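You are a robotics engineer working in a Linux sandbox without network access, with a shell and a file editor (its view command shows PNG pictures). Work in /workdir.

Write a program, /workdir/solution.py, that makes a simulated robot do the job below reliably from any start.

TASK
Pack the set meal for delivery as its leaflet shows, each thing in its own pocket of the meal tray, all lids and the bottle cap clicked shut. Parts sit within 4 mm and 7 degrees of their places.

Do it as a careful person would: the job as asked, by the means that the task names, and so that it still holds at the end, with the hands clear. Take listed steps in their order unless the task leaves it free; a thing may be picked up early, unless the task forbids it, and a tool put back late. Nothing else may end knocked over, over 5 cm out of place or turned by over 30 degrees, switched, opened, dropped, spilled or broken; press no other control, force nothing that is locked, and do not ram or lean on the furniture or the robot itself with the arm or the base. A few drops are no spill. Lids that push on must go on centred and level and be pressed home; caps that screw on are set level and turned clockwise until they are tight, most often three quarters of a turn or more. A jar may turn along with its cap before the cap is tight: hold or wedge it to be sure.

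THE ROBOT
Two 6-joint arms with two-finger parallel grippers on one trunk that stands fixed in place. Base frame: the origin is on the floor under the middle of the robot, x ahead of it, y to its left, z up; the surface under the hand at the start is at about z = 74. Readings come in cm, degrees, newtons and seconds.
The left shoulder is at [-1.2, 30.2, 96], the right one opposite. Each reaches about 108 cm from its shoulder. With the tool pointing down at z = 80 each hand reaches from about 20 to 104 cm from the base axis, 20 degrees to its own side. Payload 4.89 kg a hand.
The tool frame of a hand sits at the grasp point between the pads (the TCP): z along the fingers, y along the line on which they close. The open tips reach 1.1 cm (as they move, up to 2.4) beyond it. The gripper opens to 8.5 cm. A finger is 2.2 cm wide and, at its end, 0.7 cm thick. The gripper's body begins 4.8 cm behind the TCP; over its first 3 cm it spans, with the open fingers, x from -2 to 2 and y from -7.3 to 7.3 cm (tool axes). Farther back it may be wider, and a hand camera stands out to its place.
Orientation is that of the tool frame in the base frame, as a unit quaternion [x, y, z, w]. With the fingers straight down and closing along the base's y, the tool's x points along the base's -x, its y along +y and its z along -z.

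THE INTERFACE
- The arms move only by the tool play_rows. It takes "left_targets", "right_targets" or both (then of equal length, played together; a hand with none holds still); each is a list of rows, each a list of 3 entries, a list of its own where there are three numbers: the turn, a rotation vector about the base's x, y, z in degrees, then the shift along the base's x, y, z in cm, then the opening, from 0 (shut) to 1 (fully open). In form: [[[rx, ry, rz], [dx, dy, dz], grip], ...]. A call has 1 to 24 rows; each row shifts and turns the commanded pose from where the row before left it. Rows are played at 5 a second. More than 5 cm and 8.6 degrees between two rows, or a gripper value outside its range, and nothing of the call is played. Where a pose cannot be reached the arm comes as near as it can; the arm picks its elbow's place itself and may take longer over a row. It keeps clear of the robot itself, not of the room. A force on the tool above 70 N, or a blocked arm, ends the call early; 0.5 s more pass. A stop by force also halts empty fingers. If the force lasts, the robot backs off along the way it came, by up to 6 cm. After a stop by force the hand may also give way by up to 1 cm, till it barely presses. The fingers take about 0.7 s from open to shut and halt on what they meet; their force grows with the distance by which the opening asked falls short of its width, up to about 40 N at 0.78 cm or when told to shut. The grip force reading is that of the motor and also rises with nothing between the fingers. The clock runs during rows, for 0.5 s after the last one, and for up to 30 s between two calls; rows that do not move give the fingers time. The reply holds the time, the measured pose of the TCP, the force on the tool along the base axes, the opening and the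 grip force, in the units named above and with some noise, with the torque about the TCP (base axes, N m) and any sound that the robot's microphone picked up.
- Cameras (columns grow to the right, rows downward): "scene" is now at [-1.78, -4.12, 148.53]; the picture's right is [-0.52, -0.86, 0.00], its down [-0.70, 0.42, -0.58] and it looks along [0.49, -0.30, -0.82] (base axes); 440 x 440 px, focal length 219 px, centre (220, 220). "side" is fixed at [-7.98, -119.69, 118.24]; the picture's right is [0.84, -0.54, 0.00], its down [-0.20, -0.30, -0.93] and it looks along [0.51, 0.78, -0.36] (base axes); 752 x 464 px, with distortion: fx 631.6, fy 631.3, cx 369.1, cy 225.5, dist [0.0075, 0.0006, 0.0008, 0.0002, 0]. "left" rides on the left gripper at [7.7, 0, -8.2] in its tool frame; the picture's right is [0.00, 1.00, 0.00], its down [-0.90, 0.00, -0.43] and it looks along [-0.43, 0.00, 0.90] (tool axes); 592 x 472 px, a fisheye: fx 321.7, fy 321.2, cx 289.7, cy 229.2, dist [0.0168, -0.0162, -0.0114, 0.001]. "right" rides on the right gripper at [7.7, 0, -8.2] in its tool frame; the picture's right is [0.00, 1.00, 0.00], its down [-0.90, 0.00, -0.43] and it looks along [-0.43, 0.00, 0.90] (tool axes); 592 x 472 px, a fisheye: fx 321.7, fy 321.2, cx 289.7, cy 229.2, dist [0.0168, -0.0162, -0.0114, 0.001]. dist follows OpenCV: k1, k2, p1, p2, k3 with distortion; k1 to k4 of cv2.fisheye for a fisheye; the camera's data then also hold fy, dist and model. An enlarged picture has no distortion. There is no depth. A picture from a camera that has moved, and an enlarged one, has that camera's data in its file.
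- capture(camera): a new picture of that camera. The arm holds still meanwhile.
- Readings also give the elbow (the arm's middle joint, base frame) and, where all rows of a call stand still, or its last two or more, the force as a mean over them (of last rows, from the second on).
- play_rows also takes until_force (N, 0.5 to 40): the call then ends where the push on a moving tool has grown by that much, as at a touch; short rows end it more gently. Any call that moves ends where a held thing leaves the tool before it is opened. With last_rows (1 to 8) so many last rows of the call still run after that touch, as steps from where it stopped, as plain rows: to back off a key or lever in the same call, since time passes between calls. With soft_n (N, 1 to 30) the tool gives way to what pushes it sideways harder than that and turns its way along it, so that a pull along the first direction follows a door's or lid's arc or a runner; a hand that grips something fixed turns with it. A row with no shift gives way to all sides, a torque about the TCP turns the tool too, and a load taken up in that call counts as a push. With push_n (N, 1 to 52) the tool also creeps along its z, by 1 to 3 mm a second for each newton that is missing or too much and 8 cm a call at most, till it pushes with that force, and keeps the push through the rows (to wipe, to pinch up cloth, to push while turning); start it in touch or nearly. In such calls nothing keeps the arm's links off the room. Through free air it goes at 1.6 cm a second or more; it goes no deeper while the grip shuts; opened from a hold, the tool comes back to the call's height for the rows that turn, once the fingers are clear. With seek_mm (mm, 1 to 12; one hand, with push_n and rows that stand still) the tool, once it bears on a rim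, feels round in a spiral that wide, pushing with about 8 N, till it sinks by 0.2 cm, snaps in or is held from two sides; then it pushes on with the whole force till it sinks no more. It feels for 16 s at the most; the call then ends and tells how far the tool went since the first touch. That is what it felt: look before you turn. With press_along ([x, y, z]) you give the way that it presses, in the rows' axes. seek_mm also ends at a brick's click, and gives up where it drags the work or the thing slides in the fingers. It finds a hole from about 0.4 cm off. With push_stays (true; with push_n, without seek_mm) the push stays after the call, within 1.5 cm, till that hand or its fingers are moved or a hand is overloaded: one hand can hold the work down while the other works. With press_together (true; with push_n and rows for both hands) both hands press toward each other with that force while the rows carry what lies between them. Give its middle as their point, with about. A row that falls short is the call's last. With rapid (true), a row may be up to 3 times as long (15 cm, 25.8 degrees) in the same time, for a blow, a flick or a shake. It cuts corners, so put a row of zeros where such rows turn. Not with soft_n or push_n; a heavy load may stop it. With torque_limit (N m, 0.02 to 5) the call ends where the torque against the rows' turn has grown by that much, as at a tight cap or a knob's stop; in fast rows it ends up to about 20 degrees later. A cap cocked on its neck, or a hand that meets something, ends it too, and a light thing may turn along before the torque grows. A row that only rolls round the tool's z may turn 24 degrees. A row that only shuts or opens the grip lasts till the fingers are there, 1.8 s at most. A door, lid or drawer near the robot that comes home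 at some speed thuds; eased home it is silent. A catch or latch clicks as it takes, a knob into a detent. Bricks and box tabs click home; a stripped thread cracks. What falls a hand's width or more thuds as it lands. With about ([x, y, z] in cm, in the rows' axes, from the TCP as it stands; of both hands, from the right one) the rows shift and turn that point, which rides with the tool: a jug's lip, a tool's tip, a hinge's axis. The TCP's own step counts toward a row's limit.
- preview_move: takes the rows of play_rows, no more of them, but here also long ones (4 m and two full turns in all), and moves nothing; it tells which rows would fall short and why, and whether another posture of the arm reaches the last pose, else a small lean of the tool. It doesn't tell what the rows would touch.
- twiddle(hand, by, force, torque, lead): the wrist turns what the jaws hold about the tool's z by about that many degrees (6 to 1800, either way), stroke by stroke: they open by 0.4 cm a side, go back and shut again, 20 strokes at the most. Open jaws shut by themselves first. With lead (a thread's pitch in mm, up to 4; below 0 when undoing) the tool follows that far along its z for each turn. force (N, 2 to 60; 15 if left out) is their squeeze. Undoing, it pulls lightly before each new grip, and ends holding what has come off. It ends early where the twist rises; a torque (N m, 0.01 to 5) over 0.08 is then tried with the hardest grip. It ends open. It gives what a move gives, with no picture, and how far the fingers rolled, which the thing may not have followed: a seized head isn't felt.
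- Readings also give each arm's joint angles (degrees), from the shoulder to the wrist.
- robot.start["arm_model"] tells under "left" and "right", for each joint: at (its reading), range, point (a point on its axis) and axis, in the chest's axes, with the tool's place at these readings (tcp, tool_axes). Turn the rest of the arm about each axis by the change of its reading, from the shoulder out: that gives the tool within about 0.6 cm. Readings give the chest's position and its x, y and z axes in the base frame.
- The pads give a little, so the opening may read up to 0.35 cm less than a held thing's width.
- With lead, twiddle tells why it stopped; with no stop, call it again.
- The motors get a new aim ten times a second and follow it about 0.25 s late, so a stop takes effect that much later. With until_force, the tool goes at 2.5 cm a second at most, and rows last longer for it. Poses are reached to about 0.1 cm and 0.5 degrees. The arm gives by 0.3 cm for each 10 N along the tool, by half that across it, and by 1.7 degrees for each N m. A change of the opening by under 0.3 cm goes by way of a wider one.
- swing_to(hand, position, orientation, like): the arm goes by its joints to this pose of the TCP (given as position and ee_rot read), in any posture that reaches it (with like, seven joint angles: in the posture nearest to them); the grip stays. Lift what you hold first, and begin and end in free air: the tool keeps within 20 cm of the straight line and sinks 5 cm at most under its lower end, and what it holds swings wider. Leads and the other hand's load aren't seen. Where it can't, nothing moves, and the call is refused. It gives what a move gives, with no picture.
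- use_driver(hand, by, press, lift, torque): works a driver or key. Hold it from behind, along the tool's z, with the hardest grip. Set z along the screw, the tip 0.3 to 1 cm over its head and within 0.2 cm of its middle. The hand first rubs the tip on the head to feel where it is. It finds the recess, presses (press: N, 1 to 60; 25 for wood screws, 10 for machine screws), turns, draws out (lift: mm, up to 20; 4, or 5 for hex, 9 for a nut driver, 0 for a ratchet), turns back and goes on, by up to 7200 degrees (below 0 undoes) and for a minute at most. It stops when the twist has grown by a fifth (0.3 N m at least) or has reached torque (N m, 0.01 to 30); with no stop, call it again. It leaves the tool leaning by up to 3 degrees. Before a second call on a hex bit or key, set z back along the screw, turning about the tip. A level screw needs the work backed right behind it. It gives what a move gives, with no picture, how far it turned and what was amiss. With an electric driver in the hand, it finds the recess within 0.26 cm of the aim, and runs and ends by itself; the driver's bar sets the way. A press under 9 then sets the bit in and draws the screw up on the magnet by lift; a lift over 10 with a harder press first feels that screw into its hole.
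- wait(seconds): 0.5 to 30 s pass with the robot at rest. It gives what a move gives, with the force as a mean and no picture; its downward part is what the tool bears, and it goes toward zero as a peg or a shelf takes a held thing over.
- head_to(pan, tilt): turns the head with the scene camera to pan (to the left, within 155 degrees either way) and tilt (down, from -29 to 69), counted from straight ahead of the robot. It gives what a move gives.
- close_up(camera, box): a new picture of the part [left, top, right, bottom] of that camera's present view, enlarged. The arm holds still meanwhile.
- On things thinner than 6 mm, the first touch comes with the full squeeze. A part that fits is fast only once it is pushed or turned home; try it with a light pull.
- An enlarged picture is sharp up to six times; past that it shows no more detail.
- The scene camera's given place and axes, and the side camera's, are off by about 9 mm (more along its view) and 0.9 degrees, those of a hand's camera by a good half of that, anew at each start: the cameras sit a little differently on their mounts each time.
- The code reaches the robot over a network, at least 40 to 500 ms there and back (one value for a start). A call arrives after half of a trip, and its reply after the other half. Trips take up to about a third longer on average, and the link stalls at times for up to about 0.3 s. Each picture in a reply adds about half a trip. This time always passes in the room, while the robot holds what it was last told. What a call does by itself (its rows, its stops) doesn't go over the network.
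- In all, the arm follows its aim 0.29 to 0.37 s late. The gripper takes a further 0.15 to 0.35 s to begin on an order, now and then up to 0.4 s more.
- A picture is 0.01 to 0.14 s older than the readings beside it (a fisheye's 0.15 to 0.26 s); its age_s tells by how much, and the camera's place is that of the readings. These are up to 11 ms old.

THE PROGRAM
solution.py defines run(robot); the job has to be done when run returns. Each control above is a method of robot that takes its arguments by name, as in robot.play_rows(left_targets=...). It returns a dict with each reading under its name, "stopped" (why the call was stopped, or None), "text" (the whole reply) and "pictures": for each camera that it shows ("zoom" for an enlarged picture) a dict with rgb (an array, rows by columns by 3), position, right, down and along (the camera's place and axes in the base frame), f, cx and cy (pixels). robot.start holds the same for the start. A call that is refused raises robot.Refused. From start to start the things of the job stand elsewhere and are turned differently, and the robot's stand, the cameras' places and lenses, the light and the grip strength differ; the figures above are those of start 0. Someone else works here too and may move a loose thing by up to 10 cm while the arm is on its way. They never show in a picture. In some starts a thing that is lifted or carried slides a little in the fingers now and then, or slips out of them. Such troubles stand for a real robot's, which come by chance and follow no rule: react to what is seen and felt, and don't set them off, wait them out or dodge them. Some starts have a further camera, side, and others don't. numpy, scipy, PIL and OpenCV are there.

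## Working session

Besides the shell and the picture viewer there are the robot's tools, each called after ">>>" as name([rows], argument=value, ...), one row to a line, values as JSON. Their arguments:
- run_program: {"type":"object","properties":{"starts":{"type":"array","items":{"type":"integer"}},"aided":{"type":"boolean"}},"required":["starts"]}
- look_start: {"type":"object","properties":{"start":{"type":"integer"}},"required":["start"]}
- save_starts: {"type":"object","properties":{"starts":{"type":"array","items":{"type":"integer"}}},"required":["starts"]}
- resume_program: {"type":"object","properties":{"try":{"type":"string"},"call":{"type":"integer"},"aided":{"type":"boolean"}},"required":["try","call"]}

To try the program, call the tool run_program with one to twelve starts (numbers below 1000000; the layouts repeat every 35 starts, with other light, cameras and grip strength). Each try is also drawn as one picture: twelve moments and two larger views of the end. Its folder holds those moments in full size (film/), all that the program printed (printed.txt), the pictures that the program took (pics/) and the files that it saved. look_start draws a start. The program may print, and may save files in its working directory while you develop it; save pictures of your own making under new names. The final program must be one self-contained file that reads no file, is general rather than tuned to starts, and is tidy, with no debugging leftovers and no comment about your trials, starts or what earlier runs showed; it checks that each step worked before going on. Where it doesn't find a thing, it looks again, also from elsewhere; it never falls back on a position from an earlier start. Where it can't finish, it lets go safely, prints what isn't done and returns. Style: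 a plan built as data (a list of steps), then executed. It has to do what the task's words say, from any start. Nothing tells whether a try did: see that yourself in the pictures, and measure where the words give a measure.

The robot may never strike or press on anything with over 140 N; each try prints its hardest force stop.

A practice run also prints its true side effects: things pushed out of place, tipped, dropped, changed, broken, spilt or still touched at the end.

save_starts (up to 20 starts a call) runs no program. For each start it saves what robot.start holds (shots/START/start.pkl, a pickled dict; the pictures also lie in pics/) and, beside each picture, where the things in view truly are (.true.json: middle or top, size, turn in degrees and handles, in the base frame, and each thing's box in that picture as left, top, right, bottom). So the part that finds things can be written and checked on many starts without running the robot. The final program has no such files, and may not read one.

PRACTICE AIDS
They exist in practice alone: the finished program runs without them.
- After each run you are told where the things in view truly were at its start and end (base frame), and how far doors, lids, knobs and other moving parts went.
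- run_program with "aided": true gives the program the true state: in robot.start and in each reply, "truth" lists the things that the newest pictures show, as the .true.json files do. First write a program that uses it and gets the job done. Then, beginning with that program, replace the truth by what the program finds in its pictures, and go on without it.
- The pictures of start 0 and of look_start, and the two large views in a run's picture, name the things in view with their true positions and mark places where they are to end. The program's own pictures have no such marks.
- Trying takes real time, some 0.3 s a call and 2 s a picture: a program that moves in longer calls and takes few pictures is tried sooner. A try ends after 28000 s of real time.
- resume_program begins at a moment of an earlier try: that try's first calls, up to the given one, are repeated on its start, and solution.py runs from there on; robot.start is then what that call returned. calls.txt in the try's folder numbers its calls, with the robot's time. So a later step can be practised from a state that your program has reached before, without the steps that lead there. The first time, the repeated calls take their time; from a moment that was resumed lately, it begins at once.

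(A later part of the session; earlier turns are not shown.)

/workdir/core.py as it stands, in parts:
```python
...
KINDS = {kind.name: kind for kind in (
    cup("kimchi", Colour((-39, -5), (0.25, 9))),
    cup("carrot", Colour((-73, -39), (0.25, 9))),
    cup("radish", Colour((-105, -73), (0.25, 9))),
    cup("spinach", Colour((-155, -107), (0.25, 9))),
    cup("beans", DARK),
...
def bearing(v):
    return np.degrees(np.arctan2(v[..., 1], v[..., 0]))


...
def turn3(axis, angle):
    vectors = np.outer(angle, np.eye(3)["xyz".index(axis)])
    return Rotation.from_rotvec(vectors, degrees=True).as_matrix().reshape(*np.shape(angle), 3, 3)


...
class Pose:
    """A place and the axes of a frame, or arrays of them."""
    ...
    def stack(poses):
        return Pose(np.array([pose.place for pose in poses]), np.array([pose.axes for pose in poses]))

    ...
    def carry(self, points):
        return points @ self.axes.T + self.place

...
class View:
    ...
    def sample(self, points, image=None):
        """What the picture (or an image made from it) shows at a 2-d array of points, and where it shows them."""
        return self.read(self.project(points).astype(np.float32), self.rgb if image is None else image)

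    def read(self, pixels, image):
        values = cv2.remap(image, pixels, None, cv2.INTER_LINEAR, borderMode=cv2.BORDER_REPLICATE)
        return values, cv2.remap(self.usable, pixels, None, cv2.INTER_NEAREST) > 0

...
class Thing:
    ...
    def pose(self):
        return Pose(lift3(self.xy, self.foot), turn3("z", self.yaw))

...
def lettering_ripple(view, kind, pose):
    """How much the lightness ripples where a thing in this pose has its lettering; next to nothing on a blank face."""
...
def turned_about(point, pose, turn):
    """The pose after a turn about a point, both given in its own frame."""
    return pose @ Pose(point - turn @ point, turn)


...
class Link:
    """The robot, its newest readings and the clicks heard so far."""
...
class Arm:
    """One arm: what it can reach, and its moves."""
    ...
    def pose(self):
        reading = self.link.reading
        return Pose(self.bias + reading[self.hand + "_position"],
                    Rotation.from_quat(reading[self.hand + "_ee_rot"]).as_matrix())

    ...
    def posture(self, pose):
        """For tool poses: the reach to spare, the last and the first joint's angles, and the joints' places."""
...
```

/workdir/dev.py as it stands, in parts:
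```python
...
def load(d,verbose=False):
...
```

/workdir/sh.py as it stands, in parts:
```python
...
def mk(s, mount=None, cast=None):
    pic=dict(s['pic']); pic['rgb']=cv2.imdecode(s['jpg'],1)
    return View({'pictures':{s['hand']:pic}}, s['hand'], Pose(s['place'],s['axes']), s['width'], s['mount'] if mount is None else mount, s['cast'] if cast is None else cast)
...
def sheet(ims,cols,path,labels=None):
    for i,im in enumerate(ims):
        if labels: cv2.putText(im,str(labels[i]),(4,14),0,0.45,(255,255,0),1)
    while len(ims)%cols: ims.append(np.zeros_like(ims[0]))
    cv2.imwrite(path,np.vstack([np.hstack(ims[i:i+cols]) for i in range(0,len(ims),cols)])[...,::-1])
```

```bash
cd /workdir && ls runs/036_start27/film runs/036_start33/film; grep -n "41[0-9]\.\|40[0-9]\." runs/036_start27/calls.txt | cut -c1-200; cat > /tmp/p.py <<'E'
import pickle, numpy as np, glob
from core import *
import core
s=pickle.load(open(sorted(glob.glob('shots/*/start.pkl'))[0],'rb'))
class R: start=s
L=Link(R); a=Arm(L,'right'); b=Arm(L,'left')
for x in (a,b): print(x.base,x.upper,x.fore,x.wrist_step,x.tool_length,x.offset)
print(s['arm_model']['right'])
for run,n in (('036_start27',43),):
    d=pickle.load(open(f'runs/{run}/shots.pkl','rb'))
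    sh=d['shots'][n]; p=Pose(sh['place'],sh['axes']); print(p, a.posture(p))
E
OPENBLAS_NUM_THREADS=1 PYTHONPATH=. python /tmp/p.py; grep -n "leant\|meet\|tipped\|set down at\|LAID" runs/03[456]_start*/log.txt | cut -c1-230
```

```text
runs/036_start27/film:
00_0s.png
01_29s.png
02_46s.png
03_72s.png
04_104s.png
05_135s.png
06_168s.png
07_211s.png
08_248s.png
09_321s.png
10_396s.png
11_490s.png

runs/036_start33/film:
00_0s.png
01_28s.png
02_56s.png
03_83s.png
04_124s.png
05_170s.png
06_216s.png
07_293s.png
08_375s.png
09_508s.png
10_632s.png
11_766s.png
150:150 400.3 s play_rows
151:151 401.4 s play_rows
152:152 402.8 s play_rows
153:153 408.8 s play_rows
154:154 410.1 s play_rows
155:155 413.4 s play_rows
156:156 414.7 s play_rows
157:157 416.1 s play_rows
158:158 416.3 s capture
159:159 419.0 s play_rows
160:160 419.2 s capture
runs/036_start26/log.txt:8:  set down at [ 55.2 -29.5] -90.0
runs/036_start26/log.txt:10:  tipped F [1.05 0.06 1.9 ] [ 55.15 -29.51  77.57]
runs/036_start26/log.txt:11:!! LAID roll
runs/036_start26/log.txt:34:!! LAID seaweed
runs/036_start26/log.txt:40:  set down at [ 57.2 -25.5] 0.0
runs/036_start26/log.txt:53:  set down at [ 57.2 -25.5] 0.0
runs/036_start26/log.txt:70:  set down at [ 55.2 -31.5] -90.0
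runs/036_start26/log.txt:72:  tipped F [1.   0.17 1.88] [ 53.93 -31.58  77.1 ]
runs/036_start26/log.txt:73:     > 613.2  ["right hand out of reach, approached as far as the arm can: row 6 (row 6: the arm would meet the robot's body; short by 0.8 cm and 0.0 degrees)"]
runs/036_start26/log.txt:80:  set down at [ 55.2 -31.5] -90.0
runs/036_start26/log.txt:86:  set down at [ 55.2 -31.5] -90.0
runs/036_start26/log.txt:98:  set down at [ 55.2 -31.5] -90.0
runs/036_start26/log.txt:104:  set down at [ 55.2 -31.5] -90.0
runs/036_start26/log.txt:110:  set down at [ 55.2 -31.5] -90.0
runs/036_start26/log.txt:116:  set down at [ 55.2 -31.5] -90.0
runs/036_start26/log.txt:122:  set down at [ 55.2 -31.5] -90.0
runs/036_start26/log.txt:129:  set down at [ 55.2 -33.5] -90.0
runs/036_start26/log.txt:131:  tipped F [ 0.05 -0.44  1.62] [ 54.   -33.64  77.06]
runs/036_start26/log.txt:132:     > 1212.4  ["right hand out of reach, approached as far as the arm can: row 4 (row 4: the arm would meet the robot's body; short by 0.5 cm and 0.0 degrees)"]
runs/036_start27/log.txt:7:  set down at [ 69.9 -94. ] 180.0
runs/036_start27/log.txt:9:  tipped F [ 0.04 -0.88  1.66] [ 69.99 -93.91  77.61]
runs/036_start27/log.txt:10:!! LAID roll
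runs/036_start27/log.txt:16:  set down at [ 65.9 -92. ] -90.0
runs/036_start27/log.txt:31:!! LAID seaweed
runs/036_start27/log.txt:36:  set down at [ 31.9 -66. ] 120.0
runs/036_start27/log.txt:54:  set down at [ 57.9 -84. ] 180.0
runs/036_start27/log.txt:55:     > 413.4  ['the right forearm leant on something, up to 44 N', 'hardest press of base, trunk or arm so far: 44 N']
runs/036_start27/log.txt:57:     > 414.7  ['the right forearm leant on something, up to 49 N', 'hardest press of base, trunk or arm so far: 49 N']
runs/036_start27/log.txt:58:     > 416.1  ['the right forearm leant on something, up to 48 N', 'hardest press of base, trunk or arm so far: 49 N']
runs/036_start27/log.txt:59:  tipped F [0.4  1.47 3.27] [ 57.96 -82.64  76.92]
runs/036_start27/log.txt:61:!! LAID cutlery
runs/036_start31/log.txt:8:  set down at [71.  55.3] -120.0
runs/036_start31/log.txt:10:  tipped F [0.41 1.19 2.62] [71.02 55.06 77.58]
runs/036_start31/log.txt:11:!! LAID roll
runs/036_start31/log.txt:27:!! LAID seaweed
runs/036_start31/log.txt:44:  set down at [ 71.  -12.7] -30.0
runs/036_start31/log.txt:50:  set down at [71.  55.3] -30.0
runs/036_start31/log.txt:52:  tipped F [1.11 0.27 1.94] [70.28 54.29 77.13]
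runs/036_start31/log.txt:53:!! LAID cutlery
runs/036_start31/log.txt:58:  set down at [69.  53.3] 0.0
runs/036_start31/log.txt:64:  set down at [69.  53.3] 0.0
runs/036_start31/log.txt:76:  set down at [69.  53.3] 0.0
runs/036_start31/log.txt:82:  set down at [69.  53.3] 0.0
runs/036_start31/log.txt:88:  set down at [69.  53.3] 0.0
runs/036_start31/log.txt:94:  set down at [69.  53.3] 0.0
runs/036_start31/log.txt:100:  set down at [69.  53.3] 0.0
runs/036_start31/log.txt:107:  set down at [71.  55.3] -30.0
runs/036_start31/log.txt:109:  tipped F [0.43 0.4  0.91] [70.29 54.19 77.06]
runs/036_start31/log.txt:114:  set down at [71.  55.3] -30.0
runs/036_start31/log.txt:116:  tipped F [ 1.09 -0.92  2.39] [70.39 54.22 77.12]
runs/036_start31/log.txt:121:  set down at [71.  55.3] -30.0
runs/036_start31/log.txt:123:  tipped F [-1.01  0.5   2.54] [70.16 54.06 77.06]
runs/036_start33/log.txt:7:  set down at [ 81.7 -93.3] -90.0
runs/036_start33/log.txt:8:     > 124.2  ['the right forearm leant on something, up to 28 N']
runs/036_start33/log.txt:10:     > 125.7  ['the right forearm leant on something, up to 28 N']
runs/036_start33/log.txt:11:     > 127.1  ['the right forearm leant on something, up to 20 N']
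runs/036_start33/log.txt:12:  tipped F [-0.23 -0.01 -0.23] [ 81.61 -93.25  78.  ]
runs/036_start33/log.txt:13:     > 129.8  ['the right forearm leant on something, up to 19 N']
runs/036_start33/log.txt:14:!! LAID roll
runs/036_start33/log.txt:30:!! LAID seaweed
runs/036_start33/log.txt:35:  set down at [ 65.7 -73.3] 0.0
runs/036_start33/log.txt:53:  set down at [ 39.7 -81.3] -90.0
runs/036_start33/log.txt:55:  tipped F [-1.13 -0.58  2.3 ] [ 38.39 -81.33  77.11]
runs/036_start33/log.txt:56:!! LAID cutlery
runs/036_start33/log.txt:61:  set down at [ 39.7 -81.3] -90.0
runs/036_start33/log.txt:67:  set down at [ 39.7 -81.3] -90.0
runs/036_start33/log.txt:73:  set down at [ 39.7 -81.3] -90.0
runs/036_start33/log.txt:79:  set down at [ 39.7 -81.3] -90.0
runs/036_start33/log.txt:85:  set down at [ 39.7 -81.3] -90.0
runs/036_start33/log.txt:92:  set down at [  79.7 -107.3] 180.0
runs/036_start33/log.txt:94:  tipped F [ 0.47 -0.68  1.29] [  79.88 -105.8    77.06]
runs/036_start34/log.txt:8:  set down at [ 76.4 -30.7] -30.0
runs/036_start34/log.txt:10:  tipped F [0.35 0.59 1.74] [ 76.54 -30.71  77.69]
runs/036_start34/log.txt:11:!! LAID roll
runs/036_start34/log.txt:29:  set down at [ 66.4 -20.7] 150.0
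runs/036_start34/log.txt:49:  set down at [ 72.4 -26.7] -30.0Traceback (most recent call last):
  File "/tmp/p.py", line 2, in <module>
    from core import *
  File "/workdir/core.py", line 11, in <module>
    import cv2
ModuleNotFoundError: No module named 'cv2'
```

View /workdir/runs/036_start27/film.png

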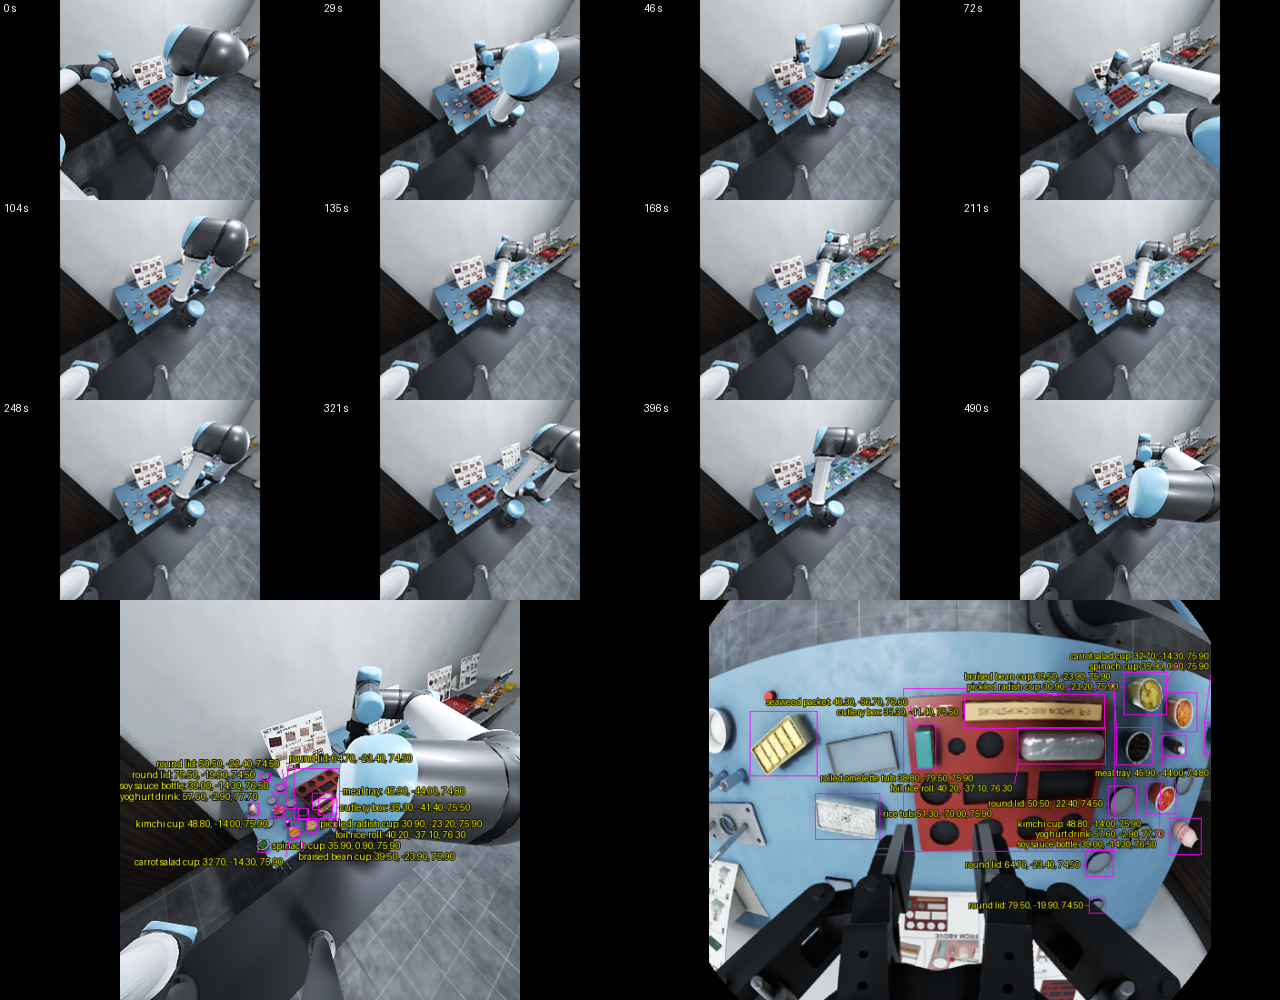

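```bash
cd /workdir && cp /tmp/p.py p_.py && cat >> p_.py <<'E'
    r=d['room']; print([(t['kind'],t['xy'].round(0).tolist()) for t in r['loose']])
d=pickle.load(open(f'runs/036_start33/shots.pkl','rb'))
for i,sh in enumerate(d['shots']):
    p=Pose(sh['place'],sh['axes'])
    if abs(p.axes[2,1])>0.7: print(i,sh['t'],p.place,p.axes[:,2], a.posture(p)[3].tolist())
r=d['room']; print([(t['kind'],t['xy'].round(0).tolist()) for t in r['loose']])
E
OPENBLAS_NUM_THREADS=1 python p_.py; grep -n "tipped\|meet\|set down\|did not\|!!" runs/035_start34/log.txt runs/034_start3[23]/log.txt | cut -c1-250
```

```text
[  5.98 -42.    95.99] 42.494858657754115 39.1970894856761 9.99426599999999 24.203091999999998 13.393371999999996
[ 5.98 42.   95.99] 42.49649429580806 39.19928280190153 9.998347999999998 24.199146000000002 -13.399547999999996
{'at': [-41.71, -25.52, 0.0, 119.38, 93.94, 90.04, -41.76], 'range': [[-170.0, 170.0], [-95.0, 112.0], [0.0, 0.0], [2.0, 164.0], [-66.0, 273.0], [-170.0, 170.0], [-175.0, 175.0]], 'point': [[6.0, -42.0, 0.0], [15.18, -31.7, 0.0], [15.18, -31.7, 0.0], [-7.2, -29.29, 38.35], [21.99, -55.32, 35.71], [30.44, -45.84, 35.71], [37.91, -52.5, 25.72]], 'axis': [[0.0, 0.0, 1.0], [0.6653, 0.7465, 0.0], [0.0, 0.0, 0.0], [0.6653, 0.7465, 0.0], [-0.6653, -0.7465, 0.0], [-0.7465, 0.6653, -0.0013], [0.0005, -0.0014, -1.0]], 'slides': [False, False, False, False, False, False, False], 'tcp': [37.92, -52.52, 11.52], 'tool_axes': [[-1.0, -0.0009, -0.0005], [-0.0009, 1.0, -0.0014], [0.0005, -0.0014, -1.0]]}
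Pose(place=array([ 57.96, -82.64,  76.92]), axes=array([[-1.  , -0.  ,  0.01],
       [-0.01,  0.54, -0.84],
       [-0.  , -0.84, -0.54]])) (np.float64(31.327112098923216), np.float64(-52.862109768250946), np.float64(-35.29043304636042), array([[ 34.24, -62.  , 120.62],
       [ 44.04, -68.94,  83.31],
       [ 51.78, -58.01,  83.31],
       [ 57.83, -62.29,  90.02]]))
[('cutlery', [57.0, -75.0]), ('carrot', [33.0, -14.0]), ('soy', [39.0, -14.0]), ('kimchi', [49.0, -14.0]), ('rice', [51.0, -70.0]), ('radish', [31.0, -23.0]), ('omelette', [39.0, -80.0]), ('cap', [31.0, -82.0]), ('beans', [40.0, -24.0]), ('roll', [29.0, -69.0]), ('spinach', [36.0, 1.0]), ('yoghurt', [58.0, -3.0]), ('cup lid', [50.0, -23.0]), ('tub lid', [73.0, -77.0]), ('cup lid', [64.0, -24.0]), ('tub lid', [42.0, -67.0]), ('cup lid', [59.0, -15.0]), ('cup lid', [46.0, -6.0]), ('cup lid', [79.0, -20.0]), ('seaweed', [29.0, -87.0])]
18 127.1 [ 81.61 -93.25  78.  ] [ 0.84 -0.   -0.54] [[29.606751723456345, -73.37419375559384, 112.21496784363868], [46.20633193251079, -95.41693800737148, 84.37644800364015], [56.905277797271076, -87.35995526484852, 84.37644800364015], [61.3098067737283, -93.20877219605217, 91.17915466199094]]
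19 129.8 [ 75.81 -93.27  81.34] [ 0.84  0.   -0.55] [[25.999977251916405, -72.56975836157216, 117.6810902651374], [40.166605364505216, -94.20167096320309, 88.22300429094165], [51.37106584661125, -86.86392752020183, 88.22300429094165], [55.577012663925544, -93.28625139545066, 94.62215425715499]]
45 384.3 [ 38.39 -81.33  77.11] [ 0.84 -0.   -0.55] [[5.147405154415833, -67.67111016351342, 129.84430402679052], [5.04353428188494, -70.87372500753136, 90.77840722215008], [18.42986753080028, -71.30788589863921, 90.77840722215008], [18.1062417128458, -81.2861293006117, 90.31442681340249]]
46 387.0 [ 32.49 -81.43  80.92] [ 0.84 -0.   -0.54] [[2.695691991181998, -59.38026148926417, 134.62874795862973], [0.7887343851271282, -69.4717089884599, 96.8010064954154], [13.949195316335455, -71.95861099869737, 96.8010064954154], [12.164587225881053, -81.40259590653088, 94.06026281844497]]
86 720.2 [  79.88 -105.8    77.06] [ 0.   -0.84 -0.54] [[38.60235337908922, -68.88227844558372, 100.3418016873969], [65.79393149751866, -91.28935514726062, 83.16761124759398], [74.31136870357493, -80.95322061972702, 83.16761124759398], [79.79494532656108, -85.47193304809821, 90.19590963968572]]
87 722.7 [ 79.72 -99.75  81.06] [ 0.01 -0.84 -0.54] [[38.8457417733767, -66.12572730751951, 107.97354337879364], [65.74837135782323, -85.8741178865306, 87.41481250529398], [73.67389017146509, -75.07742556596348, 87.41481250529398], [79.59241862814933, -79.42203475179437, 94.19572282829402]]
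[('carrot', [35.0, -20.0]), ('radish', [34.0, -34.0]), ('cutlery', [77.0, -83.0]), ('rice', [55.0, -80.0]), ('omelette', [48.0, -93.0]), ('beans', [45.0, -34.0]), ('soy', [67.0, -34.0]), ('kimchi', [44.0, -25.0]), ('cap', [34.0, -75.0]), ('spinach', [77.0, -25.0]), ('tub lid', [69.0, -96.0]), ('yoghurt', [62.0, -12.0]), ('cup lid', [58.0, -34.0]), ('cup lid', [54.0, -24.0]), ('roll', [38.0, -84.0]), ('cup lid', [72.0, -17.0]), ('cup lid', [43.0, -17.0]), ('tub lid', [46.0, -77.0]), ('cup lid', [54.0, -12.0]), ('seaweed', [35.0, -96.0])]
runs/034_start32/log.txt:16:!! the radish was not standing where it had been
runs/034_start33/log.txt:94:!! the cup lid was not standing where it had beengrep: runs/035_start34/log.txt: No such file or directory
```

```bash
cd /workdir && grep -l "leant" runs/*/log.txt; cat runs/035_start34/printed.txt | tail -5; ls runs/035_start34; grep -h -A1 "fallen #.* \(roll\|seaweed\|cutlery\) " runs/*/log.txt | grep -v '^--' | cut -c1-200 | paste - - | grep truth | wc -l;  for f in runs/*/log.txt; do grep -H -A1 "fallen #.* \(seaweed\) " $f | grep -v '^--' | sed 's/runs.//; s/.log.txt//' | cut -c1-210; done | tail -60
```

```text
runs/023_start140/log.txt
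runs/023_start146/log.txt
runs/036_start27/log.txt
runs/036_start33/log.txt
[{'name': 'cutlery box', 'centre': [96.8, -8.5, 75.2], 'size': [20.0, 2.4, 2.2], 'yaw': -37.0, 'tilt': 90, 'foot_top_z': [74.0, 76.4]}]
calls.txt
film
film.png
pics
printed.txt
solution.py
117
023_start143:  fallen #66 seaweed about [ 30.1 -79. ] [(0.48, 0.27, [30.5, -79.6, 76.6], 7), (0.46, 0.24, [29.7, -80.2, 76.6], 10)] ('lying', np.float64(0.63), [29.7, -79.3, 74.9], 95)
023_start143-      truth [([30.0, -79.1, 75.1], 90, 86.0)]
023_start143:  fallen #73 seaweed about [ 30.1 -79. ] [(0.72, 0.44, [29.9, -79.0, 76.1], 1), (0.64, 0.43, [29.9, -79.0, 76.1], 0)] ('lying', np.float64(0.37), [29.4, -79.4, 75.6], 67)
023_start143-== seaweed into its pocket  right lean 0 turn 0 [0.   0.   4.39] cost 0.56 t 650.1
023_start146:  fallen #91 seaweed about [ 63.14 -25.41] [(0.45, 0.36, [66.6, -26.5, 76.3], 31), (0.43, 0.3, [66.8, -26.2, 76.6], 39)] ('lying', np.float64(0.56), [66.1, -25.8, 75.4], 67)
023_start146-      truth [([65.8, -25.5, 75.9], 113, -17.0)]
023_start146:  fallen #98 seaweed about [ 65.  -25.3] [(0.3, 0.38, [64.6, -21.8, 77.2], 42), (0.4, 0.24, [64.9, -21.8, 76.7], 17)] ('lying', np.float64(0.53), [64.8, -21.7, 74.8], 96)
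023_start146-      truth [([65.0, -21.3, 75.1], 90, 19.0)]
023_start146:  fallen #104 seaweed about [ 64.17 -22.68] [(0.4, 0.25, [64.7, -21.7, 76.2], 38), (0.36, 0.26, [65.6, -21.0, 76.9], 30)] ('lying', np.float64(0.56), [64.9, -21.5, 74.8], 83)
023_start146-      truth [([65.0, -21.3, 75.1], 90, 19.0)]
023_start146:  fallen #111 seaweed about [ 65.  -25.3] [(0.67, 0.32, [64.9, -24.7, 76.2], 1), (0.55, 0.24, [65.1, -23.9, 76.4], 25)] ('lying', np.float64(0.37), [65.1, -25.1, 77.4], 113)
023_start146-== seaweed into its pocket  right lean 0 turn -180 [0.   0.   4.39] cost 0.77 t 1070.5
023_start153:  fallen #54 seaweed about [ 30.06 -58.54] [(0.67, 0.31, [30.3, -58.5, 76.8], 3), (0.66, 0.31, [30.5, -58.9, 76.8], 2)] ('lying', np.float64(0.45), [30.2, -58.6, 75.5], 113)
023_start153-      truth [([30.4, -58.8, 76.6], 90, -161.0)]
023_start153:  fallen #59 seaweed about [ 30.41 -58.51] [(0.66, 0.41, [30.2, -58.5, 76.8], 3), (0.67, 0.31, [30.3, -58.2, 76.7], 6)] ('lying', np.float64(0.45), [30.1, -58.6, 75.5], 66)
023_start153-      truth [([30.4, -58.8, 76.6], 90, -161.0)]
023_start153:  fallen #66 seaweed about [ 30.1 -58.8] [(0.64, 0.45, [29.9, -58.7, 76.9], 3), (0.65, 0.4, [30.4, -58.8, 77.0], 11)] ('lying', np.float64(0.36), [30.4, -59.1, 76.6], 111)
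023_start153-      truth [([29.9, -59.1, 76.6], 90, 150.0)]
023_start153:  fallen #72 seaweed about [ 30.04 -58.9 ] [(0.64, 0.45, [29.9, -58.6, 76.8], 4), (0.65, 0.4, [30.4, -58.8, 76.9], 11)] ('lying', np.float64(0.35), [30.4, -59.1, 77.0], 113)
023_start153-      truth [([29.9, -59.0, 76.6], 90, 150.0)]
023_start153:  fallen #78 seaweed about [ 30.13 -58.77] [(0.65, 0.42, [30.4, -58.7, 76.9], 11), (0.64, 0.35, [30.3, -58.6, 76.9], 9)] ('lying', np.float64(0.36), [30.5, -58.8, 76.6], 110)
023_start153-      truth [([30.0, -58.9, 76.6], 90, 151.0)]
023_start153:  fallen #84 seaweed about [ 30.16 -58.71] [(0.65, 0.45, [30.1, -58.3, 76.8], 3), (0.66, 0.4, [30.5, -58.5, 76.9], 12)] ('lying', np.float64(0.36), [30.5, -58.7, 76.6], 110)
023_start153-      truth [([30.1, -58.7, 76.6], 90, 151.0)]
023_start153:  fallen #90 seaweed about [ 30.03 -58.34] [(0.66, 0.35, [30.7, -58.1, 77.1], 11), (0.56, 0.22, [30.0, -58.7, 77.1], 8)] ('lying', np.float64(0.35), [30.7, -58.4, 76.6], 112)
023_start153-      truth [([30.3, -58.4, 76.6], 90, 152.0)]
023_start153:  fallen #96 seaweed about [ 30.46 -57.94] [(0.65, 0.38, [31.0, -57.6, 77.0], 11), (0.52, 0.27, [31.0, -57.1, 77.2], 22)] ('lying', np.float64(0.35), [31.0, -57.7, 76.4], 108)
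023_start153-      truth [([30.6, -57.9, 76.6], 90, 151.0)]
023_start153:  fallen #102 seaweed about [ 30.81 -57.63] [(0.65, 0.47, [30.7, -57.2, 76.9], 3), (0.65, 0.39, [31.2, -57.3, 77.0], 11)] ('lying', np.float64(0.36), [31.2, -57.4, 76.5], 69)
023_start153-      truth [([30.7, -57.6, 76.6], 90, 151.0)]
023_start153:  fallen #108 seaweed about [ 30.78 -57.05] [(0.63, 0.39, [31.0, -56.8, 76.8], 4), (0.64, 0.36, [31.5, -56.9, 77.1], 12)] ('lying', np.float64(0.36), [31.5, -57.0, 76.5], 68)
023_start153-      truth [([31.0, -57.2, 76.6], 90, 152.0)]
023_start153:  fallen #114 seaweed about [ 31.1 -56.8] [(0.63, 0.51, [31.3, -56.6, 76.9], 4), (0.64, 0.4, [31.6, -56.6, 77.0], 11)] ('lying', np.float64(0.36), [31.5, -56.9, 76.3], 108)
023_start153-      truth [([31.1, -56.9, 76.6], 90, 152.0)]
024_start185:  fallen #86 seaweed about [78.98 12.12] [(0.58, 0.41, [79.6, 12.4, 77.0], 19), (0.6, 0.36, [79.3, 12.7, 76.5], 18)] ('lying', np.float64(0.66), [78.9, 12.0, 76.2], 71)
024_start185-      truth [([79.1, 12.1, 76.8], 49, 44.0)]
024_start185:  fallen #93 seaweed about [87.6  3. ] [(0.68, 0.39, [87.5, 3.6, 76.0], 7), (0.56, 0.29, [86.9, 3.1, 77.2], 24)] ('lying', np.float64(0.41), [87.7, 3.6, 74.8], 89)
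024_start185-      truth [([87.5, 3.3, 76.2], 0, -84.0)]
024_start185:  fallen #103 seaweed about [87.66  5.08] [(0.7, 0.3, [87.6, 5.4, 76.0], 6), (0.57, 0.24, [87.9, 5.5, 76.4], 17)] ('lying', np.float64(0.4), [88.0, 5.4, 75.3], 111)
024_start185-      truth [([87.6, 5.1, 76.2], 0, -59.0)]
036_start26:  fallen #48 seaweed about [ 55.2 -21.5] [(0.52, 0.35, [58.5, -20.2, 77.2], 13), (0.34, 0.42, [58.8, -20.2, 76.5], 40)] ('lying', np.float64(0.6), [58.5, -20.3, 75.5], 113)
036_start26-      truth [([58.4, -20.3, 76.1], 59, -122.0)]
036_start26:  fallen #55 seaweed about [ 57.09 -25.3 ] [(0.47, 0.35, [57.7, -25.5, 76.3], 11), (0.43, 0.36, [57.8, -25.7, 76.5], 30)] ('lying', np.float64(0.61), [57.5, -25.6, 74.9], 88)
036_start26-      truth [([57.3, -25.4, 75.1], 90, -180.0)]
036_start26:  fallen #61 seaweed about [ 62.6  -25.76] [(0.52, 0.31, [58.5, -25.5, 76.5], 8), (0.39, 0.25, [58.2, -25.0, 77.0], 31)] ('lying', np.float64(0.6), [57.4, -25.5, 74.8], 97)
036_start26-      truth [([57.3, -25.4, 75.1], 90, -180.0)]
036_start26:  fallen #68 seaweed about [ 57.2 -25.5] [(0.71, 0.4, [57.1, -25.7, 76.1], 1), (0.69, 0.34, [57.3, -25.5, 76.0], 7)] ('lying', np.float64(0.4), [57.5, -25.8, 75.0], 76)
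036_start26-== seaweed into its pocket  right lean 0 turn 0 [0.   0.   4.39] cost 0.57 t 541.4
036_start27:  fallen #31 seaweed about [ 29.9 -60. ] [(0.43, 0.29, [31.8, -67.1, 76.3], 39), (0.45, 0.28, [32.7, -66.4, 76.2], 24)] ('lying', np.float64(0.64), [31.6, -67.1, 75.3], 82)
036_start27-      truth [([31.6, -67.2, 75.1], 90, 110.0)]
036_start27:  fallen #38 seaweed about [ 31.9 -66. ] [(0.64, 0.39, [31.5, -66.2, 76.2], 1), (0.73, 0.33, [31.7, -66.2, 76.2], 7)] ('lying', np.float64(0.39), [31.0, -65.9, 75.4], 114)
036_start27-      truth [([31.6, -66.2, 76.2], 180, -151.0)]
036_start31:  fallen #36 seaweed about [61.  -4.7] [(0.72, 0.39, [63.6, -3.1, 76.2], 7), (0.65, 0.39, [63.3, -3.5, 76.4], 9)] ('lying', np.float64(0.39), [63.4, -3.8, 75.8], 67)
036_start31-      truth [([63.5, -3.4, 76.2], 0, -152.0)]
036_start33:  fallen #33 seaweed about [ 61.7 -73.3] [(0.66, 0.46, [64.6, -74.6, 76.2], 9), (0.65, 0.34, [64.2, -74.5, 76.2], 5)] ('lying', np.float64(0.35), [64.7, -75.1, 75.6], 68)
036_start33-      truth [([64.5, -74.6, 76.2], 0, 157.0)]
036_start33:  fallen #40 seaweed about [ 65.7 -73.3] [(0.71, 0.44, [65.4, -73.9, 76.1], 2), (0.62, 0.46, [65.4, -73.9, 76.1], 2)] ('lying', np.float64(0.38), [65.0, -74.2, 75.5], 114)
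036_start33-      truth [([65.5, -74.0, 76.2], 0, -90.0)]
036_start34:  fallen #32 seaweed about [ 66.39 -20.71] [(0.68, 0.52, [66.5, -20.7, 76.1], 2), (0.63, 0.32, [66.3, -21.0, 76.0], 16)] ('lying', np.float64(0.41), [66.8, -20.2, 76.9], 66)
036_start34-      truth [([66.6, -20.7, 76.2], 0, 60.0)]
```

```bash
cd /workdir && ls *.py; cat un.py; sed -n 1,60p src/c_view.py
```

```text
chk.py
chk_more.py
core.py
dev.py
ed.py
final.py
lint.py
mont.py
p_.py
sh.py
solution.py
t1.py
t2.py
t3.py
t4.py
t5.py
t6.py
t_34.py
t_bias.py
t_c2.py
t_c3.py
t_col.py
t_crop.py
t_fall.py
t_fall0.py
t_fall2.py
t_far.py
t_far2.py
t_far3.py
t_far4.py
t_far5.py
t_far6.py
t_far7.py
t_feat.py
t_fill.py
t_find.py
t_fit.py
t_ghost.py
t_glare.py
t_h2.py
t_h3.py
t_h4.py
t_h5.py
t_held.py
t_hol.py
t_hull.py
t_let.py
t_let2.py
t_lid2.py
t_mos.py
t_mos2.py
t_moved.py
t_plan.py
t_push.py
t_r2.py
t_reg.py
t_resc.py
t_ring.py
t_ring2.py
t_roll.py
t_roll2.py
t_rollf.py
t_rollg.py
t_route.py
t_sea.py
t_seek.py
t_show.py
t_slides.py
t_slz.py
t_soy.py
t_st2.py
t_stat.py
t_stray.py
t_sw.py
t_tipplan.py
t_tl.py
t_tr3.py
t_tray.py
t_turns.py
t_var.py
t_var2.py
t_w.py
t_z.py
truth.py
un.py
xlib.py
"""views of an unaided run"""
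import json, glob, numpy as np, cv2
from sh import *
np.set_printoptions(precision=2,suppress=True,linewidth=190)
CAM=Pose(np.array([7.7,0,-8.2]),np.array([[0,1,0],[-0.903,0,-0.43],[-0.43,0,0.903]]).T)
def uview(run,n,width=8.5,mount=np.zeros(6),cast=np.zeros(2)):
    f=glob.glob(f'runs/{run}/pics/{n:03d}_[lr]*.json')[0]; pic=json.load(open(f)); hand=f.split('_')[-1][:-5]
    pic['rgb']=cv2.imread(f[:-4]+'png')[...,::-1].copy()
    cam=Pose(np.array(pic['position']),np.stack([pic['right'],pic['down'],pic['along']],1))
    return View({'pictures':{hand:pic}},hand,cam@CAM.inverse(),width,mount,cast)
def calib(run,ns,xy):
    V=[uview(run,n) for n in ns]
    tray=spot_tray(V[:1],np.array(xy),8,75.6)[0]
    tray,mount,share,_=fit_tray(V,tray,mount=np.zeros(6),spans=(1.2,0.8,0.5,0.25,0.15,0.15))
    return tray,mount,colour_cast(V)


# ---------------------------------------------------------------- pictures

TABLE_TINT = np.float32([-0.22, 0.125])  # the blue table's chroma under white light


class View:
    """A picture with its camera. `mount` corrects the stated camera pose: a shift and a turn in its own axes."""

    def __init__(self, reply, camera, tool=None, opening=FULL_OPENING, mount=np.zeros(6), cast=np.zeros(2)):
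        self.picture = picture = reply["pictures"][camera]
        self.camera, self.tool, self.opening = camera, tool, opening
        self.rgb = np.asarray(picture["rgb"], np.float32)
        self.focal = np.array([picture["f"], picture.get("fy", picture["f"])])
        self.middle = np.array([picture["cx"], picture["cy"]]) - 0.5
        self.fisheye = picture["dist"] if picture.get("model") == "fisheye" else None
        u, _, v = np.linalg.svd(np.stack([picture["right"], picture["down"], picture["along"]], 1))
        self.stated_axes = u @ v
        self.remount(mount)
        self.usable = self.find_usable()
        self.rebalance(cast)

    def remount(self, mount):
        self.place = np.asarray(self.picture["position"], float) + self.stated_axes @ mount[:3]
        self.axes = self.stated_axes @ Rotation.from_rotvec(mount[3:], degrees=True).as_matrix()

    def stretch(self, angle):
        k, s = self.fisheye, angle * angle
        return 1 + s * (k[0] + s * (k[1] + s * (k[2] + s * k[3])))

    def project(self, points):
        q = (points - self.place) @ self.axes
        if self.fisheye is None:
            scale = 1 / np.maximum(q[..., 2], 1e-3)
        else:
            radius = np.hypot(q[..., 0], q[..., 1]) + 1e-9
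            angle = np.minimum(np.arctan2(radius, q[..., 2]), 1.3)
            scale = angle * self.stretch(angle) / radius
        return q[..., :2] * scale[..., None] * self.focal + self.middle

    def rays(self, pixels):
        """Unit rays through pixels, in the camera's own axes."""
        q = (pixels - self.middle) / self.focal
        if self.fisheye is None:
            return lift3(q, 1.0) / length(lift3(q, 1.0))[..., None]
        radius = length(q) + 1e-9
        angle = radius
        for _ in range(8):
            angle = radius / self.stretch(angle)
        return lift3(q * (np.sin(angle) / radius)[..., None], np.cos(angle))

    def land(self, rays, z):
        """Where rays meet the level plane at height z."""
        way = rays @ self.axes.T
        return self.place[:2] + way[:, :2] * ((z - self.place[2]) / way[:, 2])[:, None]

    def find_usable(self):
        """The pixels that show the room, not the lens's rim or the hand's own gripper."""
        rows, cols = self.rgb.shape[:2]
```

```bash
cd /workdir && grep -B3 "leant" runs/023_start14[06]/log.txt | cut -c1-220 | head -24; cat runs/035_start34/printed.txt | cut -c1-300 | head -20; cat sh.py; cat t_sea.py; cat t_tipplan.py
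```

```text
runs/023_start140/log.txt-== soy into its pocket  right lean 0 turn 20 [0.   0.   3.98] cost 0.57 t 326.2
runs/023_start140/log.txt-  pick #38 [51.29 -8.38] [ 0.26 -0.07] 0.0 fit 0.48 | truth [ 0.01 -0.02]  tilt 0 z 74.0
runs/023_start140/log.txt-  gripped 2.36 2.4 [-0.12  0.05  0.06] [0.07 0.08 0.04]
runs/023_start140/log.txt:     > 353.6  ['the right wrist leant on something, up to 5 N']
--
runs/023_start146/log.txt-== seaweed into its pocket  right lean 0 turn -90 [0.   0.   4.05] cost 0.58 t 788.6
runs/023_start146/log.txt-  pick #86 [ 32.71 -80.07] [-0.06  0.1 ] -2.5 fit 0.66 | truth [0.09 0.07] -0.5 tilt 0 z 74.0
runs/023_start146/log.txt-  gripped 5.21 5.2 [0.16 0.06 0.11] [-0.01 -0.08  0.04]
runs/023_start146/log.txt:     > 823.2  ['the right wrist leant on something, up to 9 N']
[{'name': 'cutlery box', 'centre': [96.8, -8.5, 75.2], 'size': [20.0, 2.4, 2.2], 'yaw': -37.0, 'tilt': 90, 'foot_top_z': [74.0, 76.4]}]
"""load shots of a run; helpers"""
import pickle, numpy as np, cv2, sys
from core import *
def load(run):
    return pickle.load(open(f'runs/{run}/shots.pkl','rb'))
def mk(s, mount=None, cast=None):
    pic=dict(s['pic']); pic['rgb']=cv2.imdecode(s['jpg'],1)
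    return View({'pictures':{s['hand']:pic}}, s['hand'], Pose(s['place'],s['axes']), s['width'], s['mount'] if mount is None else mount, s['cast'] if cast is None else cast)
def thing(d): return Thing(KINDS[d['kind']], d['xy'], d['yaw'], d['foot'], d['score'])
def crop(v, pts, size=420, pad=14, draw=(), box=None):
    px=v.project(pts); lo=px.min(0)-pad; hi=px.max(0)+pad
    lo=np.maximum(lo,0); hi=np.minimum(hi,[591,471])
    if box is not None: lo,hi=np.array(box[:2],float),np.array(box[2:],float)
    if np.isscalar(size): size=(size,size)
    k=min(size[0]/(hi-lo)[0], size[1]/(hi-lo)[1]); c=(lo+hi)/2
    M=np.array([[k,0,size[0]/2-k*c[0]],[0,k,size[1]/2-k*c[1]]])
    im=cv2.warpAffine(np.ascontiguousarray(v.picture['rgb']),M,tuple(size),flags=cv2.INTER_CUBIC)
    for p,col in draw:
        for q in v.project(p)*k+M[:,2]:
            if np.all(np.abs(q)<5000): cv2.circle(im,tuple(np.round(q*16).astype(int)),14,col,-1,cv2.LINE_AA,4)
    return im
def ringpts(kind,pose,step=0.4):
    return np.vstack([pose.carry(lift3(outline(r.length,r.width,r.corner,step)[0],r.z)) for r in kind.rings])
def sheet(ims,cols,path,labels=None):
    for i,im in enumerate(ims):
        if labels: cv2.putText(im,str(labels[i]),(4,14),0,0.45,(255,255,0),1)
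    while len(ims)%cols: ims.append(np.zeros_like(ims[0]))
    cv2.imwrite(path,np.vstack([np.hstack(ims[i:i+cols]) for i in range(0,len(ims),cols)])[...,::-1])
from t_route import *
import glob
ims=[];labs=[]
for run in ('020_start115','018_start10','021_start150','015_start0'):
    R,V,r=room_of(run); k=KINDS['seaweed']; grid=Grid(R.tray.xy,70,0.25)
    allowed=(R.tray.gap(grid.xy)>0.5)&(length(grid.xy-R.tray.xy)<60)&(R.depth[R.grid.index(grid.xy)]>-8)
    C=spot_things(V,{k},grid,TABLE,allowed); t0=[t for t in R.loose if t.kind is k][0]
    gh=[t for t in C if all(o.gap(t.hull(-0.3)[:,:2]).min()>0 and t.gap(o.xy)>0 for o in R.loose)][0]
    for t in (t0,gh):
        g=Grid(t.xy,8,0.25); c=g.size//2; o=[]
        for f in k.faces:
            L=Layer(V,g,TABLE+f.z); a=next(L.match(replace(f,crisp=1.0),[t.yaw]))[c,c]; b=next(L.match(replace(f,crisp=0.0),[t.yaw]))[c,c]
            col=L.colours[c-1:c+2,c-1:c+2].mean((0,1)); o.append('edge %.2f blob %.2f hue %.0f sat %.2f light %.2f'%(a,b,bearing(col[:2])%360,length(col[:2]),col[2]))
        print(run,t.xy,'%.2f'%t.score,o)
        W=sorted([v for v in V if v.sample(lift3(t.xy,77)[None,None])[1][0,0]],key=lambda v:length(v.place[:2]-t.xy))[:3]
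        for v in W: ims.append(crop(v,t.hull(1.5),160,6)); labs.append('%.0f'%length(v.place[:2]-t.xy))
        while len(ims)%3: ims.append(np.zeros((160,160,3),np.uint8)); labs.append('')
sheet(ims,6,'/tmp/a.png',labs)
from un import *
import time,types
seen=set()
for f in sorted(glob.glob('runs/0[123]*/shots.pkl'))[::-1]:
    lay=int(f.split('start')[1][:-10])%35
    if lay in seen or int(f[5:8])<14: continue
    D=pickle.load(open(f,'rb'))
    if 'room' not in D: continue
    seen.add(lay); r=D['room']
    st=pickle.load(open('shots/0/start.pkl','rb'))
    link=Link(types.SimpleNamespace(start=st)); arms=[Arm(link,h) for h in HANDS]
    for a in arms: a.calibrated=r['cal'][a.hand]
    room=Room(Tray(r['centre'].copy(),r['tray'][1],TABLE+TRAY_TOP)); room.tray=Tray(*r['tray'],TABLE+TRAY_TOP); room.depth=r['depth']; room.set_heights(r['heights'])
    out=[]
    for name in ('roll','cutlery'):
        k=PLAN.index(Step(name)); room.done=PLAN[:k]
        room.loose=[thing(d) for d in r['loose'] if d['kind'] in [s.kind for s in PLAN[k:]]]
        T=[t for t in room.loose if t.kind.name==name]; seat=room.seat(Step(name))
        g=T and (best_grasp(room,arms,T[0],seat) or best_grasp(room,arms,T[0]))
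        if not g: out.append('no grasp'); continue
        room.loose.remove(T[0]); arm=g.arm; L=tipped(Load(seat.kind,between_pads(T[0].pose@g.pose,T[0]),g.span-0.2)); t0=time.time()
        s=next((s for s in stopovers(room,arm,L,T[0].xy,seat) if (s.pose@L.pose.inverse()).axes[:2,2]@heading(bearing(s.xy-arm.base[:2]))>0.5 and best_grasp(room,arms,s,seat)),None)
        out.append(f'{name} {arm.hand} lean {g.pose.lean:.0f} '+('NONE' if not s else 'moved %.0f'%length(s.xy-T[0].xy))+' %.1fs'%(time.time()-t0))
    print(lay,out)
```

```bash
cd /workdir && cat > t_sea2.py <<'E'
from sh import *
np.set_printoptions(precision=2,suppress=True,linewidth=190)
import glob
k=KINDS['seaweed']; ims=[]; labs=[]
for f in sorted(glob.glob('runs/0[123]*/shots.pkl')):
    run=f.split('/')[1]
    if 'fallen' not in open(f'runs/{run}/log.txt').read(): continue
    if not any('fallen' in l and 'seaweed' in l for l in open(f'runs/{run}/log.txt')): continue
    S=load(run)['shots']
    for i,s in enumerate(S):
        for t in s['tags']:
            if t[0]=='fallen' and t[1]=='seaweed' and len(t)>7 and t[7]>0.5:
                V=[mk(x) for x in S[i-t[2]+1:i+1]]; pose=Pose(*t[6])
                T=[q for x in S[i-4:i+1] for q in x['truth'] or [] if 'seaweed' in q['name']][0]
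                ways=[turned_about(k.middle,pose,turn) for turn in turn3('y',(0,180))]
                print(run,i,T['tilt'],T['yaw'],'x bearing',round(bearing(pose.axes[:2,0])),[np.array([lettering_ripple(v,k,w) for v in V])*100 for w in ways])
                for v in V:
                    xs,zs=np.meshgrid(np.arange(-3.5,3.5,0.035),np.arange(5.75,-1.25,-0.035))
                    im=v.sample(pose.carry(np.stack([-xs,1.1+0*xs,zs],-1)))[0]
                    ims.append(np.ascontiguousarray(im.clip(0,255).astype(np.uint8)[:200,:200])); labs.append(f'{run[4:]} {i}')
sheet(ims,5,'/tmp/a.png',labs)
E
OPENBLAS_NUM_THREADS=1 python t_sea2.py
```

```text
016_start42 136 90 14.0 x bearing 165 [array([0.19, 0.88, 1.13, 1.32, 2.03]), array([7.13, 5.29, 5.4 , 6.86, 8.53])]
016_start43 237 68 -115.0 x bearing -25 [array([2.44, 2.17, 2.65, 3.8 , 2.31]), array([0.66, 0.25, 0.5 , 0.47, 0.51])]
023_start143 59 90 20.0 x bearing 16 [array([3.12, 0.14, 9.02, 7.11, 5.65]), array([1.02, 0.15, 0.73, 0.5 , 0.52])]
023_start143 66 90 86.0 x bearing 90 [array([0.52, 0.32, 1.12, 1.39, 1.04]), array([6.12, 0.81, 4.87, 6.78, 5.78])]
023_start146 91 113 -17.0 x bearing -106 [array([0.91, 0.94, 1.58, 1.79, 1.35]), array([3.52, 4.59, 5.37, 7.52, 5.23])]
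023_start146 98 90 19.0 x bearing 155 [array([1.2 , 1.26, 0.91, 1.66, 0.65]), array([6.97, 5.  , 3.34, 4.19, 5.26])]
023_start146 104 90 19.0 x bearing 156 [array([1.8 , 0.46, 0.82, 1.4 , 1.83]), array([4.01, 6.52, 5.07, 3.79, 3.78])]
024_start185 86 49 44.0 x bearing -48 [array([4.14, 3.4 , 1.56, 2.86, 2.11]), array([0.58, 0.49, 0.45, 0.51, 0.31])]
036_start26 48 59 -122.0 x bearing -32 [array([0.34, 1.2 , 1.  , 0.37, 2.1 ]), array([2.28, 2.15, 6.7 , 7.65, 4.49])]
036_start26 55 90 -180.0 x bearing 90 [array([3.56, 2.75, 5.46, 9.11, 6.26]), array([0.79, 0.6 , 1.6 , 0.74, 0.69])]
036_start26 61 90 -180.0 x bearing -90 [array([1.16, 1.11, 0.33, 0.48, 1.2 ]), array([5.78, 2.75, 9.42, 7.73, 5.93])]
036_start27 31 90 110.0 x bearing -166 [array([0.42, 0.26, 0.69, 0.58, 0.6 ]), array([0.26, 1.76, 3.28, 2.98, 3.14])]
```

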